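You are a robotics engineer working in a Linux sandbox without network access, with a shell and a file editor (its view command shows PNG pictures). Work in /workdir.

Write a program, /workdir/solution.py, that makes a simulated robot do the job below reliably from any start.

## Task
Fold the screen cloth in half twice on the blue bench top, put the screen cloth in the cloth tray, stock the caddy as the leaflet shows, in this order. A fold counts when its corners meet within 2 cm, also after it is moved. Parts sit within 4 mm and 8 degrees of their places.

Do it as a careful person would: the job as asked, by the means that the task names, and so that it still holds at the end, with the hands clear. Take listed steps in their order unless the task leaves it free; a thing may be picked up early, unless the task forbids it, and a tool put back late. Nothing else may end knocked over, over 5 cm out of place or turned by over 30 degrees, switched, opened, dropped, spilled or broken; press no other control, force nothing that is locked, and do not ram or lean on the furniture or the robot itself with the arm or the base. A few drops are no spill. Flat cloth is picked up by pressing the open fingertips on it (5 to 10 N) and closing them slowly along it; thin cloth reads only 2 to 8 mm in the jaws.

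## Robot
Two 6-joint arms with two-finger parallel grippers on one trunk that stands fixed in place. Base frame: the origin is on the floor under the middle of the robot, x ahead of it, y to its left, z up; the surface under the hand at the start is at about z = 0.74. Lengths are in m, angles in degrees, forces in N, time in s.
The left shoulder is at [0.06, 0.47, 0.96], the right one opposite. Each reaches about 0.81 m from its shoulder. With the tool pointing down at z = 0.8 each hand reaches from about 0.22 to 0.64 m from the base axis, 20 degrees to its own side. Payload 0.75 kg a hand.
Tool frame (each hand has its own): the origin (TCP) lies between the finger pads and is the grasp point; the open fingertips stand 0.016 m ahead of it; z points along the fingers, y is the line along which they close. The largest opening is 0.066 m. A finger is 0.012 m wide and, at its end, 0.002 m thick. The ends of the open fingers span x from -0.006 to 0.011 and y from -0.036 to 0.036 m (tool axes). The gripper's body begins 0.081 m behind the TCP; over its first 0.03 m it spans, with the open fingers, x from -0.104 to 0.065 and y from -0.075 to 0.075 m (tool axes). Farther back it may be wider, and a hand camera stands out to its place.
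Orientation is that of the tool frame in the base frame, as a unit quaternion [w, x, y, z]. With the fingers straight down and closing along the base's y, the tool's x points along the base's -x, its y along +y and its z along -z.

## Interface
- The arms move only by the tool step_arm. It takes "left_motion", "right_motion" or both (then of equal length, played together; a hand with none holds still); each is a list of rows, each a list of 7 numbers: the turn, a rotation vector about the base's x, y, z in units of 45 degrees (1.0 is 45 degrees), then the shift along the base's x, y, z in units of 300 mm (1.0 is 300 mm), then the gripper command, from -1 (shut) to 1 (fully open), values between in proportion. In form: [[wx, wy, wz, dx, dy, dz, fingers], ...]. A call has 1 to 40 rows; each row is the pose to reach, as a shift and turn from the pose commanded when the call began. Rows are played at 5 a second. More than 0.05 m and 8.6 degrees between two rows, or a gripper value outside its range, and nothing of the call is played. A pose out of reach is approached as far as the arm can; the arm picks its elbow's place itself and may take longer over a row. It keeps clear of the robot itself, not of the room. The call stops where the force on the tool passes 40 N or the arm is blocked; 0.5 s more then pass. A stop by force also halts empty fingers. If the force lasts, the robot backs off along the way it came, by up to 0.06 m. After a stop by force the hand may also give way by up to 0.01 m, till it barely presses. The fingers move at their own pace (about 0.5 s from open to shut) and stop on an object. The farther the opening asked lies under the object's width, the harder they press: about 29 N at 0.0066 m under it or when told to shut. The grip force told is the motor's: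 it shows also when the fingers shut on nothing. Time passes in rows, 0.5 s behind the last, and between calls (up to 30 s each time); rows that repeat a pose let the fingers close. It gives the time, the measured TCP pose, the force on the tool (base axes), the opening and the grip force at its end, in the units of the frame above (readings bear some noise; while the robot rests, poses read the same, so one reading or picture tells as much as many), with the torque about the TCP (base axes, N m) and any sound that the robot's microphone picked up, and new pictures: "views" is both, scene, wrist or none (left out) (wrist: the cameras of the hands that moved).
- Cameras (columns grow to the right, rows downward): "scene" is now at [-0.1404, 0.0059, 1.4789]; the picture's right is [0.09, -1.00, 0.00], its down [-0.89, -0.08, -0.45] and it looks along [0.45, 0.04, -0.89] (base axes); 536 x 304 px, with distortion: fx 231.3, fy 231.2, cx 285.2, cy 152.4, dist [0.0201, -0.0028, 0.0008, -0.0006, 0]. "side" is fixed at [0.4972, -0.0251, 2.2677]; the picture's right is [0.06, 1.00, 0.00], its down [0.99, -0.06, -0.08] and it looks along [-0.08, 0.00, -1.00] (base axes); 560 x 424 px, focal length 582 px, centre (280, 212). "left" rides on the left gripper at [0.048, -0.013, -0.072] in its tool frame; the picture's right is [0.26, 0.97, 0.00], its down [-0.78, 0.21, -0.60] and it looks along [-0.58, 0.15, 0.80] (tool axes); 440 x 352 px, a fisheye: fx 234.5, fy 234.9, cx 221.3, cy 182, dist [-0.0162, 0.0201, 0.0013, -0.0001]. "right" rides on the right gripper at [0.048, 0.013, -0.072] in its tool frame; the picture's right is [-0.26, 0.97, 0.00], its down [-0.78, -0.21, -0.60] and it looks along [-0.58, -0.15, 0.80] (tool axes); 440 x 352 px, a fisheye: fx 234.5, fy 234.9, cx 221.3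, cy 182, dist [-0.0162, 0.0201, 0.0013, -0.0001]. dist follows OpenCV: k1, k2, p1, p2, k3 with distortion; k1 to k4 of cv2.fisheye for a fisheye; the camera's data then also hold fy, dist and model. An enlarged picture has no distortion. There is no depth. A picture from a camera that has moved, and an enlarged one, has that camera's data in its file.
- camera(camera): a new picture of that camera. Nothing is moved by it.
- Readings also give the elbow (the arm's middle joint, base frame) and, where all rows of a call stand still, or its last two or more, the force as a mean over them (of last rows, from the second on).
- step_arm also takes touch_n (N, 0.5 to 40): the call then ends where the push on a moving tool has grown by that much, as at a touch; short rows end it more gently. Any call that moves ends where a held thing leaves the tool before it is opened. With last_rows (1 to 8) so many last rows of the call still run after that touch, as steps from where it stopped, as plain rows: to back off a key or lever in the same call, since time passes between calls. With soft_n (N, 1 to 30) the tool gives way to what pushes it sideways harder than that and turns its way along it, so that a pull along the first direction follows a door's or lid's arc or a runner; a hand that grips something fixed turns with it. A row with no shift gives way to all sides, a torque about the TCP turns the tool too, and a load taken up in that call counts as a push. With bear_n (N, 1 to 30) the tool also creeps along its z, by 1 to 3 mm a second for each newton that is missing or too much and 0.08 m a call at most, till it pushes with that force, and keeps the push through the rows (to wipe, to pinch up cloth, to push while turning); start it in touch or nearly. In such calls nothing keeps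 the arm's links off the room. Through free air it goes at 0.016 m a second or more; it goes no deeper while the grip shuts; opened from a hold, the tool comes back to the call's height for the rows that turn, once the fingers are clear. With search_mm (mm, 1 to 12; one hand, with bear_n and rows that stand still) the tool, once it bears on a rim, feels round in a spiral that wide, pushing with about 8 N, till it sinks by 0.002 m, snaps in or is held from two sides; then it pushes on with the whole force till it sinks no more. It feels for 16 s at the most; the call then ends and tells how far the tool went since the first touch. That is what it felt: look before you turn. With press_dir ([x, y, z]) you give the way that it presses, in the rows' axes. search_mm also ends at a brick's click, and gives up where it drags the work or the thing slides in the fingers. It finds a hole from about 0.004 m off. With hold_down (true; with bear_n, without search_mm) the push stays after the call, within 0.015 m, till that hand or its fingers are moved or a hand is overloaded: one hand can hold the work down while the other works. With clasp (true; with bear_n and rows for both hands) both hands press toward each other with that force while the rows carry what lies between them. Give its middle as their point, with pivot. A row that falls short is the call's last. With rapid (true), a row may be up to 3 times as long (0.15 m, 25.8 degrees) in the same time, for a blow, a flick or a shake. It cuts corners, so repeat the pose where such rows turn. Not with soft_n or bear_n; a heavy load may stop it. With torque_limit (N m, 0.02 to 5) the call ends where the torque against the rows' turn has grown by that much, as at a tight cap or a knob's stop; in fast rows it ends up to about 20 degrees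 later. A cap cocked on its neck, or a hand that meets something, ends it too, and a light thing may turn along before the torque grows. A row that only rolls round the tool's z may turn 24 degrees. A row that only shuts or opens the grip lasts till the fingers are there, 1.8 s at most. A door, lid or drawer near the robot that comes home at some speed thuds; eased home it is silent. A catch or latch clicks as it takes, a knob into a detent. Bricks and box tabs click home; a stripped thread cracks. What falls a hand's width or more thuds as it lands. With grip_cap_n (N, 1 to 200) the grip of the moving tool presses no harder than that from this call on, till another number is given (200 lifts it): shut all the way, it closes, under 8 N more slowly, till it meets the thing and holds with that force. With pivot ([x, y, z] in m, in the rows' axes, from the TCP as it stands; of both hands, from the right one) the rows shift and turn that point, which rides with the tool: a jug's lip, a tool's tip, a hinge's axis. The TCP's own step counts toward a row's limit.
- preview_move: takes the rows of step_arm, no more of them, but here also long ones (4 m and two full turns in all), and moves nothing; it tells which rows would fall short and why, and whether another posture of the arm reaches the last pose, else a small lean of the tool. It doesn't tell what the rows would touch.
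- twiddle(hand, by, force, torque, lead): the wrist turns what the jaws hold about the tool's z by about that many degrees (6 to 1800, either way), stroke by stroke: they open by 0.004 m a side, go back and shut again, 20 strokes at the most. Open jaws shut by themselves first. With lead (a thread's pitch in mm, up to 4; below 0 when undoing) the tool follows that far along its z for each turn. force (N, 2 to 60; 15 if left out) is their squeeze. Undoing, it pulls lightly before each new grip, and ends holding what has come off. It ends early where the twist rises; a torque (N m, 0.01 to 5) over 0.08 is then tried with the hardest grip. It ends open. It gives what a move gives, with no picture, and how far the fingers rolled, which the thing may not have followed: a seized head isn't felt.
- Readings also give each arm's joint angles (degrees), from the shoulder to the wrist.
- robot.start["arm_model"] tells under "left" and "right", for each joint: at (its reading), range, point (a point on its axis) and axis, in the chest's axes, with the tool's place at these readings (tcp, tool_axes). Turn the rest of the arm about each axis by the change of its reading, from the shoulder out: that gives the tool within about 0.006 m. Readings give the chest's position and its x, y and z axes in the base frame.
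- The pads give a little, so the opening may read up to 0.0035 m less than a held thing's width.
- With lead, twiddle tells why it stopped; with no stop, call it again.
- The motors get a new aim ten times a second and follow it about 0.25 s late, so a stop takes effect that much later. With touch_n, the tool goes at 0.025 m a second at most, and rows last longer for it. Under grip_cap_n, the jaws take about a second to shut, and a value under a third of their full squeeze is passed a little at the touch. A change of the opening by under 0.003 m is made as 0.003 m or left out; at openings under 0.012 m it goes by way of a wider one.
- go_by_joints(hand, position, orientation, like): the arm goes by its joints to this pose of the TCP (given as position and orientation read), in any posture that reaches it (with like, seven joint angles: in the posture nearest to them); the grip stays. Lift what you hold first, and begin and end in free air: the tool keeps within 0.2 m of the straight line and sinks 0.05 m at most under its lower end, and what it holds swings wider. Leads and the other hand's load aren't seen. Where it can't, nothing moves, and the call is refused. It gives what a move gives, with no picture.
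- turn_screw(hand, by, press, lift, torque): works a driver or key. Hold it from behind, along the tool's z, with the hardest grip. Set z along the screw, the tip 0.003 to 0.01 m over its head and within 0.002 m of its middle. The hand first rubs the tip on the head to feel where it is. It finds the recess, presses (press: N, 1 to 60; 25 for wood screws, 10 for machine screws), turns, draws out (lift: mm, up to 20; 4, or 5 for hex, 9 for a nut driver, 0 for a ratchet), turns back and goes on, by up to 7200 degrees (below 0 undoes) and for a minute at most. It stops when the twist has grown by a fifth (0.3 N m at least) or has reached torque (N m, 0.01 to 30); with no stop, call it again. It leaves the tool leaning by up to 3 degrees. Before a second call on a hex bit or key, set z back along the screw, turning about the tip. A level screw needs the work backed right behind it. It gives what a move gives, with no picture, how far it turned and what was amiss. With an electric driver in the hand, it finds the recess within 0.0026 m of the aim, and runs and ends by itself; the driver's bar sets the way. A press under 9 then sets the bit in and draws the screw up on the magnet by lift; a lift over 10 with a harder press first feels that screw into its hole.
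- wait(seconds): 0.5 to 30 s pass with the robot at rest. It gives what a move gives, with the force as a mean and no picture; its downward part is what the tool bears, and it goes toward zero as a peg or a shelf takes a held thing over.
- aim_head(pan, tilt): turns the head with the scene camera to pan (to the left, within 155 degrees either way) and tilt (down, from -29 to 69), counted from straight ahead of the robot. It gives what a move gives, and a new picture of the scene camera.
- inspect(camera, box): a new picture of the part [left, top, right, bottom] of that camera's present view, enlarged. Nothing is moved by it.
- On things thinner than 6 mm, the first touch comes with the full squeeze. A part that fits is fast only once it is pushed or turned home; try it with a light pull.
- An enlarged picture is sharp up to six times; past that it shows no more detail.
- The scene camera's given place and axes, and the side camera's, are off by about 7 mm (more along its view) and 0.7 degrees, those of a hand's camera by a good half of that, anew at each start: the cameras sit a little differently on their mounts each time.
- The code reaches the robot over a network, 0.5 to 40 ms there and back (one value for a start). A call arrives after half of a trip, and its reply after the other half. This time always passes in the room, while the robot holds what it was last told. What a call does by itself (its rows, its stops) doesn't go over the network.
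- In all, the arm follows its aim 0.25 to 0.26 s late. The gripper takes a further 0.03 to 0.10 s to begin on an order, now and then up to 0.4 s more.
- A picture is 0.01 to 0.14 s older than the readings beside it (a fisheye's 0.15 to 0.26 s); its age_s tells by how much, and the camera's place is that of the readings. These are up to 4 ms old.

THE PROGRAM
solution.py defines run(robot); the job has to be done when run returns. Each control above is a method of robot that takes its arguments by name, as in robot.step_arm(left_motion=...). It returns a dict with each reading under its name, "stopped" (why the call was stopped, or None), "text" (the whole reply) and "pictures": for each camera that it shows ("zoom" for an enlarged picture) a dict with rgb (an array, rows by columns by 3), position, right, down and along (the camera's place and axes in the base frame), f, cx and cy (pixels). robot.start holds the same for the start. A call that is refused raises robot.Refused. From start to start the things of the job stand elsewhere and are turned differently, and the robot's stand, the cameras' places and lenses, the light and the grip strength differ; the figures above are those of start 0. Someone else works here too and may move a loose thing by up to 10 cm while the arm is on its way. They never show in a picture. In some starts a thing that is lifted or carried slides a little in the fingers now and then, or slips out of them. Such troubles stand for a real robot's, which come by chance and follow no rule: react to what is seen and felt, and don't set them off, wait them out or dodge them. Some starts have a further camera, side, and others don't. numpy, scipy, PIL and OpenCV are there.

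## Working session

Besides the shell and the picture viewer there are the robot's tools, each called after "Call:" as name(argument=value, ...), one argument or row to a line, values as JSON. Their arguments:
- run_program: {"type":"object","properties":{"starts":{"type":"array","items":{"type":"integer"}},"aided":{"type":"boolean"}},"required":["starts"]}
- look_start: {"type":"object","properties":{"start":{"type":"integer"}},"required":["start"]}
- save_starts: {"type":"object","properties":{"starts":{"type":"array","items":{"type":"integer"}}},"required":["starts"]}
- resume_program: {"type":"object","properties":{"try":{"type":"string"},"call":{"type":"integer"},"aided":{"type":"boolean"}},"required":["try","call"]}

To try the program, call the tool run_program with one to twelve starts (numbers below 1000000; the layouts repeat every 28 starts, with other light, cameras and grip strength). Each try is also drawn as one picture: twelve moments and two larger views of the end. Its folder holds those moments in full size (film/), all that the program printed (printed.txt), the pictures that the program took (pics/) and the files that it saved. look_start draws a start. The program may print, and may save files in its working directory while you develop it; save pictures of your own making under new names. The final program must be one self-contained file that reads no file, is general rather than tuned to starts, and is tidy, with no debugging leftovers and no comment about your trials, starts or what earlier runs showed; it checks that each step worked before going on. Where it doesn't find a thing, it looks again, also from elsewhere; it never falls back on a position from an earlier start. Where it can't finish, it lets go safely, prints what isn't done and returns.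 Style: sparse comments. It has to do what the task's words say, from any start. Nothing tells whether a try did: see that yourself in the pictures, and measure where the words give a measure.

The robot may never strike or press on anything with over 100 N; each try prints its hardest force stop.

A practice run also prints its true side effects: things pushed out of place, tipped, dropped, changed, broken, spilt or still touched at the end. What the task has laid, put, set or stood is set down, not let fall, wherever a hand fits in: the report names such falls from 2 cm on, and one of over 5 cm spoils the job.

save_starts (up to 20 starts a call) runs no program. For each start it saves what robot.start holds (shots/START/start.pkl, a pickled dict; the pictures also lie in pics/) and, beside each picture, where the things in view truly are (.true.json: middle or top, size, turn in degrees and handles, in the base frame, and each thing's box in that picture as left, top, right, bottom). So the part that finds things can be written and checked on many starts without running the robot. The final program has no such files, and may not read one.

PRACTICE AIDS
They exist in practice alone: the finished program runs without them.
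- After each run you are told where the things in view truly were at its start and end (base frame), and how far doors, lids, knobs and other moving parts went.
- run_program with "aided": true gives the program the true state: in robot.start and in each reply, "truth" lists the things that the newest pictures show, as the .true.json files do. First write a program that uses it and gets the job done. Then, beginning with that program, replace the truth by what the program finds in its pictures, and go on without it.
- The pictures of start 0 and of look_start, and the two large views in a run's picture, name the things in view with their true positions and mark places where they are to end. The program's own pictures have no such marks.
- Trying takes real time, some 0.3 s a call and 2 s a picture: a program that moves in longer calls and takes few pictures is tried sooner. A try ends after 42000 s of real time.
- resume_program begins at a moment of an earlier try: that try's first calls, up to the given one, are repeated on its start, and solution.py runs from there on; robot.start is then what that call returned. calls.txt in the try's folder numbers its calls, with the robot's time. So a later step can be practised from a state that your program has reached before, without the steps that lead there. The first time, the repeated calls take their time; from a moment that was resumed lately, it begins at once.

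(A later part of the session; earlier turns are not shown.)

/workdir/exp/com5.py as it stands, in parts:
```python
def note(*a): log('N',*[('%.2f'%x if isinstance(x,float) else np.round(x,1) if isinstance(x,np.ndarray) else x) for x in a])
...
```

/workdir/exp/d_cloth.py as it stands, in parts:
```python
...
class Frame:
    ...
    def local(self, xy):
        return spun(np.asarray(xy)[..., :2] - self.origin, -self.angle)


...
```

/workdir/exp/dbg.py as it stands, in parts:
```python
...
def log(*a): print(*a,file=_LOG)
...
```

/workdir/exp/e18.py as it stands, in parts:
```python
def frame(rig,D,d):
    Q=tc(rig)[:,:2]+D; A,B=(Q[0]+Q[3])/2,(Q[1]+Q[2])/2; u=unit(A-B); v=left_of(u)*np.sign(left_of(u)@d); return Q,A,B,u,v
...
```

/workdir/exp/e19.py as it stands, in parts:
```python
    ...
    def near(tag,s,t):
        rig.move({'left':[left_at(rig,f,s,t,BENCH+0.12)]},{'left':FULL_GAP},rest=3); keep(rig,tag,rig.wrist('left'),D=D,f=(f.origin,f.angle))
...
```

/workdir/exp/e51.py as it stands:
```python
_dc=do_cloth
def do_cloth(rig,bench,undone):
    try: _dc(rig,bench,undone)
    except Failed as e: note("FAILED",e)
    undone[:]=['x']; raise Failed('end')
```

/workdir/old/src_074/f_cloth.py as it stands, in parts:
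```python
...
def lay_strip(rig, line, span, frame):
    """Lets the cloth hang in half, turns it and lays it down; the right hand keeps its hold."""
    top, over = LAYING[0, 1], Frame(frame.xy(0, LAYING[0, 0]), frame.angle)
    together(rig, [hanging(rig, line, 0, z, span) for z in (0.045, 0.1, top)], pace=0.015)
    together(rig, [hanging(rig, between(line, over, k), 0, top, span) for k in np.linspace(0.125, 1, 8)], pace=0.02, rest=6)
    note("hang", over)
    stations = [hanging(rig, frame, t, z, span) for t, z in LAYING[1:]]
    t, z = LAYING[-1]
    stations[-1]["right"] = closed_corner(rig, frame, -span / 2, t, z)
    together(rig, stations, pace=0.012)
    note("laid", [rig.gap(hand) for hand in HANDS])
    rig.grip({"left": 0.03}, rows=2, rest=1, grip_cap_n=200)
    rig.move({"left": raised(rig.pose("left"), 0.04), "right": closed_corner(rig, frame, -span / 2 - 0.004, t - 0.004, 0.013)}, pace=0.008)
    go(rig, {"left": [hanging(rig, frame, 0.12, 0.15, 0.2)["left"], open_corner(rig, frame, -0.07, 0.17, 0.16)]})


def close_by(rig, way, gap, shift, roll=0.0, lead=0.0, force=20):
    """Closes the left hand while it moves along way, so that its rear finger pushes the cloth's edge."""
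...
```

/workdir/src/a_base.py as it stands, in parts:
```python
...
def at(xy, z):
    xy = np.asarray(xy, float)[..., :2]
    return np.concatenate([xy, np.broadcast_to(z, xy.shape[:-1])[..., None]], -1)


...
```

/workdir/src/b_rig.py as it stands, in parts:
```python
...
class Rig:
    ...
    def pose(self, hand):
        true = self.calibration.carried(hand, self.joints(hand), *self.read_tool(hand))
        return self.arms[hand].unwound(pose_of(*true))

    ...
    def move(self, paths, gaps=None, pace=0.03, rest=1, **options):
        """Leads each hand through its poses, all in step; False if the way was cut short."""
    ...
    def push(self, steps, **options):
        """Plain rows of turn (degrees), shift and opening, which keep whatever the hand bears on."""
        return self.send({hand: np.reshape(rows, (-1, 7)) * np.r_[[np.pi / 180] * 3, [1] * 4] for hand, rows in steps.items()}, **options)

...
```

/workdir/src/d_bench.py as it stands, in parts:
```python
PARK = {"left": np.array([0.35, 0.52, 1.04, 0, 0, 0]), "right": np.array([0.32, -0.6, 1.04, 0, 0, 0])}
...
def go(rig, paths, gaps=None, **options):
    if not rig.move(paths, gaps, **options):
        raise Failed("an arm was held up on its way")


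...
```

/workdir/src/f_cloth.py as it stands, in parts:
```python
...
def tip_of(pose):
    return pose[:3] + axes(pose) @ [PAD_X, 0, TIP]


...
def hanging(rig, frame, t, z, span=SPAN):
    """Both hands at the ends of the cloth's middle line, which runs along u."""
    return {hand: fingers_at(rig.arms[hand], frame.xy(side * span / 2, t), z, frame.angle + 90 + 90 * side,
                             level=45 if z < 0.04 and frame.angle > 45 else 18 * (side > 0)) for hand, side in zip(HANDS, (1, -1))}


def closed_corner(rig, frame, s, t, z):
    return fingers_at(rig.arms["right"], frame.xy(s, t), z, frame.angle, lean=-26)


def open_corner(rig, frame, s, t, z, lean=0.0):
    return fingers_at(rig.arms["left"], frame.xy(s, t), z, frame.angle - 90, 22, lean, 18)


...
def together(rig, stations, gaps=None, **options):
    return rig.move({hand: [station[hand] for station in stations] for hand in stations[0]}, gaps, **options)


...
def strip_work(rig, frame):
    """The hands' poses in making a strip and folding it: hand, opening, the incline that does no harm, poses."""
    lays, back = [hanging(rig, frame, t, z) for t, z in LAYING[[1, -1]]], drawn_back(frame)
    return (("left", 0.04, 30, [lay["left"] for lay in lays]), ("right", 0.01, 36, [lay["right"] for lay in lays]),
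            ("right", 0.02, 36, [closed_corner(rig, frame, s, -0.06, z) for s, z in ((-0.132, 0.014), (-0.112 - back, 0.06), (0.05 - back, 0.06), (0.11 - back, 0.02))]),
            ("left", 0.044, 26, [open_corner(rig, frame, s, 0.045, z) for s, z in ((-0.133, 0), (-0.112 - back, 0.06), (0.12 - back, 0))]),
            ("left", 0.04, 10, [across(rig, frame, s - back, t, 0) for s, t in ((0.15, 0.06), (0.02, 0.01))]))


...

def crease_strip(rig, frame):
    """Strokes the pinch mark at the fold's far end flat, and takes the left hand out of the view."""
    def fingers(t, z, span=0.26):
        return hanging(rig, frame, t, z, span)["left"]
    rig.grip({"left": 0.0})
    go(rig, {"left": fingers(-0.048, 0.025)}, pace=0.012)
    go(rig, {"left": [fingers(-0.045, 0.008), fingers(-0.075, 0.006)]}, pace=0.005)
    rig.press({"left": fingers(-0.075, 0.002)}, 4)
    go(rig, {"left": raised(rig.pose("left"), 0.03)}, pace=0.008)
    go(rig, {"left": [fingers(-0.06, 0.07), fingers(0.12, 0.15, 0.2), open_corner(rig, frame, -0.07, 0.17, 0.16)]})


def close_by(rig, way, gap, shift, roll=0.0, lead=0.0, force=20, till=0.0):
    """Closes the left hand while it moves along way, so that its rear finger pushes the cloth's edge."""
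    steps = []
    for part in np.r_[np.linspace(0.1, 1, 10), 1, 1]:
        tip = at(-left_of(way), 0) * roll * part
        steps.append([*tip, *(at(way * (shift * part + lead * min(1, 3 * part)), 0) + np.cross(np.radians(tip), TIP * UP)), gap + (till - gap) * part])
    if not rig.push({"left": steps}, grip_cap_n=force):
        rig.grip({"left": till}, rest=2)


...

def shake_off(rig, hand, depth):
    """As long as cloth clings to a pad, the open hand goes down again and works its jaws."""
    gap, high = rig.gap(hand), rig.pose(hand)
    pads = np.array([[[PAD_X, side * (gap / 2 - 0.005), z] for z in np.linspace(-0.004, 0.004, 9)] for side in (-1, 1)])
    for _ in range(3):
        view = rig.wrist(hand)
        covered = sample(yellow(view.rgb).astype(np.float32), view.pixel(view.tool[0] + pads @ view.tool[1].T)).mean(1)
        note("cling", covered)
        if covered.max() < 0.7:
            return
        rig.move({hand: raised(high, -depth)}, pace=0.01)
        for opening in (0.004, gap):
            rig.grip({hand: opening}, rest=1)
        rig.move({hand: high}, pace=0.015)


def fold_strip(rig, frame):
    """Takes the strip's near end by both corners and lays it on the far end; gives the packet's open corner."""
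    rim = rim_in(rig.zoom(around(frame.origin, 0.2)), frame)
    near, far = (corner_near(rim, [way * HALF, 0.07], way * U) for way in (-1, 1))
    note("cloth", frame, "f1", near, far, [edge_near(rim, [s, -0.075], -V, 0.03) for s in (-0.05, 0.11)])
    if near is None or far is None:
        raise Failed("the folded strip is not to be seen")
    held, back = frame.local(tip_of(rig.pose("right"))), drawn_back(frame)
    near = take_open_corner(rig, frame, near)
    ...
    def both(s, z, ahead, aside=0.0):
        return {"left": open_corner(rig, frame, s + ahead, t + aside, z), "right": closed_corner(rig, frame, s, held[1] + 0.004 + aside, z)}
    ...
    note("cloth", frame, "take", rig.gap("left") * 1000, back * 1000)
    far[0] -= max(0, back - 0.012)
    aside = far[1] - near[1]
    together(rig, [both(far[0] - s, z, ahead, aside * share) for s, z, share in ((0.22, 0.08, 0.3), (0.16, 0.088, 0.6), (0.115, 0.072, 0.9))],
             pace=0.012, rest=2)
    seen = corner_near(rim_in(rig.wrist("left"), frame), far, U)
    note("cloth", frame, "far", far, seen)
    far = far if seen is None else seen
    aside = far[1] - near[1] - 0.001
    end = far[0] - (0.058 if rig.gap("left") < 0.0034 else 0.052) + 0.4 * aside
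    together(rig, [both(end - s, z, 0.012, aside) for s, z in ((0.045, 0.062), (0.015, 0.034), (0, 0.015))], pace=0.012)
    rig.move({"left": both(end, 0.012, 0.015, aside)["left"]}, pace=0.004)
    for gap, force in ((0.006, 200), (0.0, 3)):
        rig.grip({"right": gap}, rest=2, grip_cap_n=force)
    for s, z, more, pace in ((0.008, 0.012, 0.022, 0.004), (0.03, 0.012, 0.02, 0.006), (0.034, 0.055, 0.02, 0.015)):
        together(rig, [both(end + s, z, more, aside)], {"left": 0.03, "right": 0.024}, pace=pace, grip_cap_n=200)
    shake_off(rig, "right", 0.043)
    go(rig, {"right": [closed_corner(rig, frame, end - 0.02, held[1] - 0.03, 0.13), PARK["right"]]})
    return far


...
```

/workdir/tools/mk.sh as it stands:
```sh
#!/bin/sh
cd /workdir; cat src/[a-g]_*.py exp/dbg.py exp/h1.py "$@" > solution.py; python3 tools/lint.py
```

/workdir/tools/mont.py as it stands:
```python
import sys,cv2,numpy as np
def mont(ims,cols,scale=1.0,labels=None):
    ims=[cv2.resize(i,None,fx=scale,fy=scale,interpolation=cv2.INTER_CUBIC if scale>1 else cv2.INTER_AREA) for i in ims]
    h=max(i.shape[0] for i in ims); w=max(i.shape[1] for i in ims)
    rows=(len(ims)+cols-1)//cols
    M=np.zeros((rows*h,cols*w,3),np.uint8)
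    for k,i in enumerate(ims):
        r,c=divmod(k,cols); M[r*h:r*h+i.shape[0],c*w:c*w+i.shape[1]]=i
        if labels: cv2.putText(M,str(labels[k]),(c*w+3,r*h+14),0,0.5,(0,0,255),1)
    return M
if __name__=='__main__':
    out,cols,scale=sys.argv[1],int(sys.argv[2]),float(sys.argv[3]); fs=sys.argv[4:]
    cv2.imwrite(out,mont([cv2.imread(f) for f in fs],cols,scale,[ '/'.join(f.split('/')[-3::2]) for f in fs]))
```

```bash
cd /workdir/runs; for d in 20[3-6]_*; do echo $d; grep -v '^C [12]' $d/log.txt | cut -c1-125; done; grep -E 'C (f2|seen)' 190_start406/log.txt | head -2; python3 ../tools/mont.py ../v/a.png 8 0.5 20[3-6]_*/t_[23].png
```

```text
203_start422
C 0 #0 (-0 5 1) (-32 1 15) (-31 0 10) max 36 top 29 c3 (132 78 0) [-33.4 -15.2  13.7] [ -47.1 -125.2   16.8]
C 3 #17 (1 5 2) (-0 3 17) (-6 1 20) max 21 top 21 c3 (131 78 0) [  6.9 -15.   58. ] [ -37.1 -138.1   66.4]
C tap #28 (1 5 2) (5 3 12) (-0 2 16) max 16 top 17 c3 (131 78 0) 
C tap #38 (1 5 2) (5 3 12) (-0 3 15) max 15 top 17 c3 (131 78 0) 
204_start418
C 0 #0 (3 5 1) (-37 4 22) (-36 -1 9) max 45 top 32 c3 (87 62 0) [-37.5 -14.1  14.8] [ -53.2 -127.8   13.1]
C 3 #17 (4 3 2) (0 0 15) (-9 -3 20) max 23 top 21 c3 (87 62 0) [  1.4 -14.5  57.3] [ -42.  -141.5   65.1]
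C tap #28 (4 3 2) (3 1 10) (-3 -2 16) max 16 top 19 c3 (87 62 0) 
C tap #37 (4 3 2) (3 1 10) (-3 -2 15) max 16 top 19 c3 (87 62 0) 
205_start413
C 0 #0 (2 7 1) (-29 -1 14) (-29 -6 11) max 34 top 31 c3 (71 79 0) [-32.2 -17.2  15.1] [ -47.2 -125.9   16.9]
C 3 #17 (3 7 2) (4 0 20) (-3 -1 21) max 21 top 22 c3 (71 79 0) [  9.9 -14.8  56.3] [ -36.8 -140.5   65. ]
C tap #28 (3 7 2) (12 3 13) (4 0 17) max 18 top 20 c3 (71 79 0) 
C tap #38 (2 7 2) (12 4 12) (4 1 16) max 18 top 20 c3 (71 79 0) 
206_start406
C 0 #0 (0 11 -1) (-28 -0 41) (-29 -4 9) max 52 top 43 c3 (102 73 1) [-30.5 -18.5  16.2] [ -45.  -127.2   15.8]
C 3 #17 (-0 10 1) (14 4 2) (-8 -1 20) max 29 top 21 c3 (102 73 0) [  9.5 -15.9  58.2] [ -36.9 -140.4   64.4]
C tap #27 (-0 10 1) (14 4 3) (-1 -1 19) max 23 top 21 c3 (102 73 0) 
C tap #38 (-0 10 1) (14 4 3) (3 -0 17) max 19 top 21 c3 (102 73 0) 
C f2 #103 (0 11 1) (19 9 0) (8 4 19) max 22 top 20 c3 (102 73 0) 
C seen #128 (2 11 1) (22 9 0) (16 4 16) max 24 top 19 c3 (100 75 0) [121.5  85.5] [-6.3 -6.5] 14.0 5.0
```

View /workdir/v/a.png

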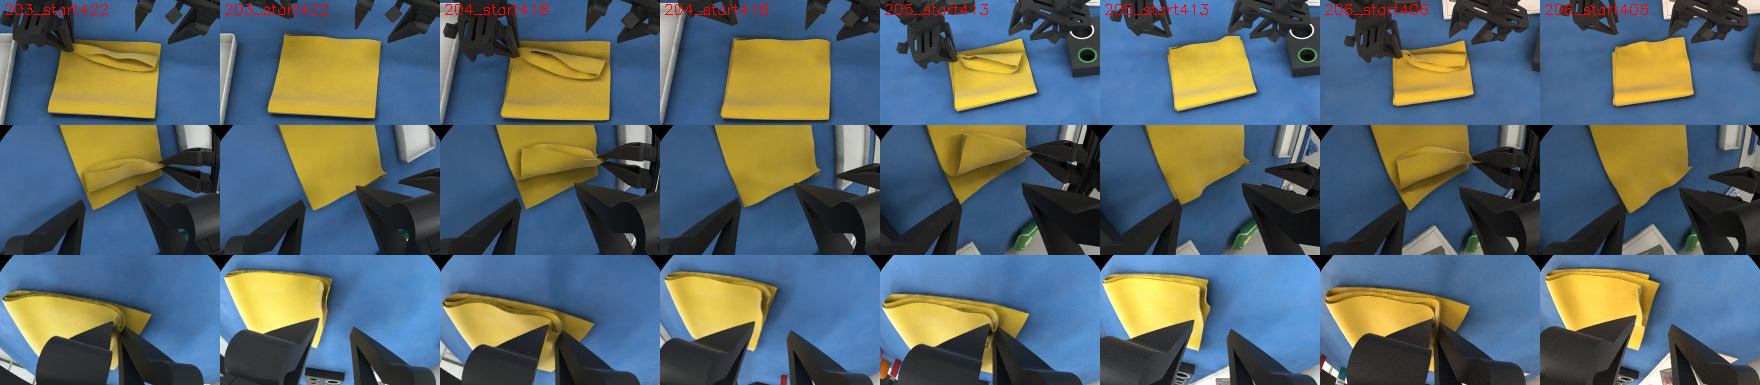

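```bash
cd /workdir && python3 - <<'E'
p='src/f_cloth.py'; s=open(p).read()
a=s.index('def shake_off'); b=s.index('def fold_strip')
s=s[:a]+'''def let_flap_go(rig, frame, gap=0.05):
    """The right hand draws its outer finger well off the cloth, which may cling to it; then the left unrolls the hem."""
    rig.push({"right": [[0, 0, 0, *at(-frame.v * (0.45 * opening - 0.005), 0.22 * opening - 0.003), opening]
                        for opening in gap * np.array([0.25, 0.5, 0.75, 1, 1])]}, grip_cap_n=200)
    go(rig, {"right": rig.pose("right") + [*0.008 * frame.u, 0.047, 0, 0, 0]}, {"right": gap}, pace=0.012)
    note("look", "right")
    s, t = frame.local(tip_of(rig.pose("left")))
    for ahead, z, pace in ((0.015, 0.012, 0.004), (0.035, 0.012, 0.006), (0.039, 0.055, 0.015)):
        rig.move({"left": open_corner(rig, frame, s + ahead, t, z)}, {"left": 0.03}, pace=pace, grip_cap_n=200)
    go(rig, {"right": [rig.pose("right") + [*-0.02 * frame.v, 0.07, 0, 0, 0], PARK["right"]]})


'''+s[b:]
a=s.index('    end = far[0] - (0.058'); b=s.index('    return far\n')
s=s[:a]+'''    together(rig, [both(far[0] - s, z, 0.012, aside) for s, z in ((0.093, 0.062), (0.063, 0.034), (0.048, 0.015))], pace=0.012)
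    rig.move({"left": open_corner(rig, frame, far[0] - 0.033, t + aside, 0.012)}, pace=0.004)
    note("cloth", frame, "held", frame.local(tip_of(rig.pose("left"))) - far)
    let_flap_go(rig, frame)
'''+s[b:]
s=s.replace('("right", 0.02, 36, [closed_corner(rig, frame, s, -0.06, z) for s, z in ((-0.132, 0.014), (-0.112 - back, 0.06), (0.05 - back, 0.06), (0.11 - back, 0.02))]),',
 '("right", 0.02, 36, [closed_corner(rig, frame, s, -0.06, z) for s, z in ((-0.132, 0.014), (-0.112 - back, 0.06), (0.05 - back, 0.06))]),\n            ("right", 0.05, 36, [closed_corner(rig, frame, 0.11 - back, -0.07, 0.02)]),')
open(p,'w').write(s)
E
cat > /tmp/p.py <<'E'
import glob,re,numpy as np,sys
R=[]
for d in sorted(sum([glob.glob('runs/%s_*'%r) for r in sys.argv[1:]],[])):
    L=open(d+'/log.txt').read().split('\n'); g=lambda p:[l for l in L if l.startswith(p)]
    num=lambda l:[float(x) for x in re.findall(r'-?\d+\.?\d*|nan',re.sub(r'#\d+|c3|c2|^. f\d','',l).replace('None','nan'))]
    try:
        f=num(g('C f1')[0]); f2=num(g('C f1')[1]); la=num(g('N land')[0]); c=num(g('N closed')[0]); t=num(g('C take')[0])
        if d[5:8]=='184' and int(d[-3:])%2: continue
        R.append([int(d[-3:]),f[3],f[4],la[0],la[1],la[3],la[4],f2[3],f2[5],f2[1]-f[1],c[0],t[-2],t[0]-f[0],t[1]-f[1],len(g('N closed'))])
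    except Exception as e: pass
R=np.array(R); R=R[np.lexsort((R[:,8],R[:,1]))]
print('start stag c1v | land s t z lean | loose c1u c1z drag | closed final | drag u v n')
for r in R: print('%d %2.0f %2.0f | %4.1f %4.1f %3.1f %3.1f | %2.0f %2.0f %2.0f | %4.1f %4.1f | %3.0f %3.0f %d'%tuple(r))
E
python3 /tmp/p.py 184 185 190 198
```

```text
start stag c1v | land s t z lean | loose c1u c1z drag | closed final | drag u v n
399  1  5 | -4.7  3.3 3.6 3.1 | -2  6 -1 |  4.7  4.7 |  -1   0 1
397  1  3 | -4.9  3.6 4.6 3.4 | -3  9  0 |  6.7  6.7 |  -4   0 1
396  1  3 | -4.3  3.4 4.0 3.2 | -3 10 -1 |  4.2  4.2 | -15  19 1
388  1  3 | -5.6  3.6 5.0 3.0 | -3 12  0 |  7.0  6.9 |  -1   0 1
415  2  5 | -5.5  3.4 3.9 3.0 | -3  5  0 |  4.7  4.7 |  -2   0 1
384  2  3 | -4.9  3.3 3.6 3.1 | -2  7  3 |  5.9  4.4 |  -7   6 1
390  2  2 | -5.5  2.6 3.9 3.2 | -3  8  0 |  4.7  4.4 |  -9   4 1
416  2  5 | -5.3  3.6 3.2 2.9 | -2 10  0 |  4.2  4.2 |  -5   2 1
382  2  2 | -5.0  2.8 4.7 3.1 | -3 12  1 |  8.2  5.8 |  -6   4 1
391  2  3 | -3.0  2.5 4.0 3.4 | -3 15  1 |  7.7  8.7 |  -2   2 1
394  2  2 | -4.2  3.9 3.7 3.1 | -2 15  1 | 10.6  8.6 |  -3   1 1
422  2  1 | -4.4  3.8 4.2 3.1 | -3 15  2 | 11.0  6.1 |  -2   1 2
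392  3  6 | -4.2  3.0 5.0 3.3 | -2  2  5 |  5.0  5.0 |  -6   5 1
403  3  7 | -6.0  4.2 3.7 3.0 | -2  3  2 |  4.3  4.3 |  -2   2 1
400  3  9 | -4.7  4.5 3.3 3.2 | -2  4  0 |  3.8  3.8 |  -4   1 1
413  3  5 | -4.3  5.6 1.2 3.2 | -2  4  0 |  3.9  3.9 |  -3   3 1
393  3  3 | -4.5  4.4 3.9 3.2 | -1  9  1 |  3.0  3.0 |  -2   1 1
411  3  4 | -5.4  3.4 4.8 3.2 | -2  9  3 |  4.3  4.3 |  -4   3 1
418  3  6 | -4.7  5.8 3.1 3.1 | -3 11  1 |  7.4  7.4 |  -2   1 1
376  3  6 | -5.8  4.2 5.0 3.0 | -3 12  0 |  7.7  8.4 |  -2  -1 1
401  3  2 | -4.9  4.3 4.1 2.9 | -3 13  1 |  7.7  8.4 |  -2   1 1
409  3  3 | -6.4  5.3 4.3 3.0 | -3 13  0 | 11.6 10.9 |  -9   7 1
419  3  3 | -4.6  4.1 3.7 3.0 | -2 13  2 |  7.5  7.5 |  -2   2 1
398  3  6 | -5.0  5.1 3.9 3.0 | -3 16  0 | 10.6  6.7 |  -4   0 1
408  3  8 | -5.4  4.5 4.1 2.8 | -1 20  0 | 11.0  2.6 |  -6   2 1
402  3  4 | -5.5  3.7 3.7 3.2 | -6 23  1 |  3.0  3.0 |  -5   2 1
378  4  6 | -4.1  4.0 3.0 3.0 | -3  4  1 |  4.2  3.8 |  -3   2 1
380  4  8 | -5.0  4.4 3.5 3.0 | -2  9 -1 |  4.6  4.6 |  -2  -1 1
405  4  3 | -5.5  3.5 3.5 2.9 | -2 10  1 |  4.5  4.5 |  -4   2 1
412  4  2 | -5.3  3.6 4.7 3.0 | -4 10  0 |  3.8  3.8 |  -8   2 1
386  4  3 | -5.0  3.4 5.5 3.0 | -3 13  0 |  7.6  6.3 |  -4   0 1
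395  4  5 | -5.0  3.2 4.7 3.1 | -3 28  0 |  2.9  2.9 |  -3   1 1
423  4  4 | -5.6  3.3 3.9 3.0 |  1 28 -1 |  3.1  3.1 |  -4   2 1
404  5  7 | -3.9  3.6 4.2 3.3 | -2  2  1 |  4.3  4.3 |  -5   2 1
424  5  6 | -5.6  3.3 4.3 3.0 | -3  7  2 |  4.3  4.3 |  -5   6 1
406  5  9 | -5.6  5.6 3.5 3.1 | -2 21  1 | 10.4  2.7 |  -6   3 1
407  5  4 | -5.4  2.8 3.4 3.1 | -2 22  2 |  3.3  3.2 |  -5   3 1
420  6  8 | -5.7  4.4 3.5 3.1 | -2 15  0 |  2.0  2.7 | -27  27 2
425  6  8 | -3.3  2.6 4.4 3.2 | -3 25  2 |  2.9  2.9 |  -6   4 1
414  8  2 | -3.6  2.9 4.3 3.2 |  4 10  3 |  2.5  2.5 | -12  17 1
421  9  9 | -4.5  5.0 3.7 3.0 | -1 15 12 |  2.9  2.7 | -11  11 1
410 17 45 | -5.3  4.6 5.0 3.2 | 28  1 10 |  2.7  2.7 | -21  23 1
```

```bash
cd /workdir && python3 - <<'E'
p='src/f_cloth.py'; s=open(p).read()
a=s.index('\n\ndef crease_strip'); b=s.index('def close_by')
s=s[:a]+'''    go(rig, {"left": [hanging(rig, frame, 0.12, 0.15, 0.2)["left"], open_corner(rig, frame, -0.07, 0.17, 0.16)]})


'''+s[b:]
s=s.replace("aside = far[1] - near[1] - 0.001","aside = far[1] - near[1] - 0.002")
open(p,'w').write(s)
p='src/g_run.py'; s=open(p).read()
s=s.replace("    crease_strip(rig, frame)\n","")
open(p,'w').write(s)
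E
tools/mk.sh exp/e51.py
```

```text
(no output)
```

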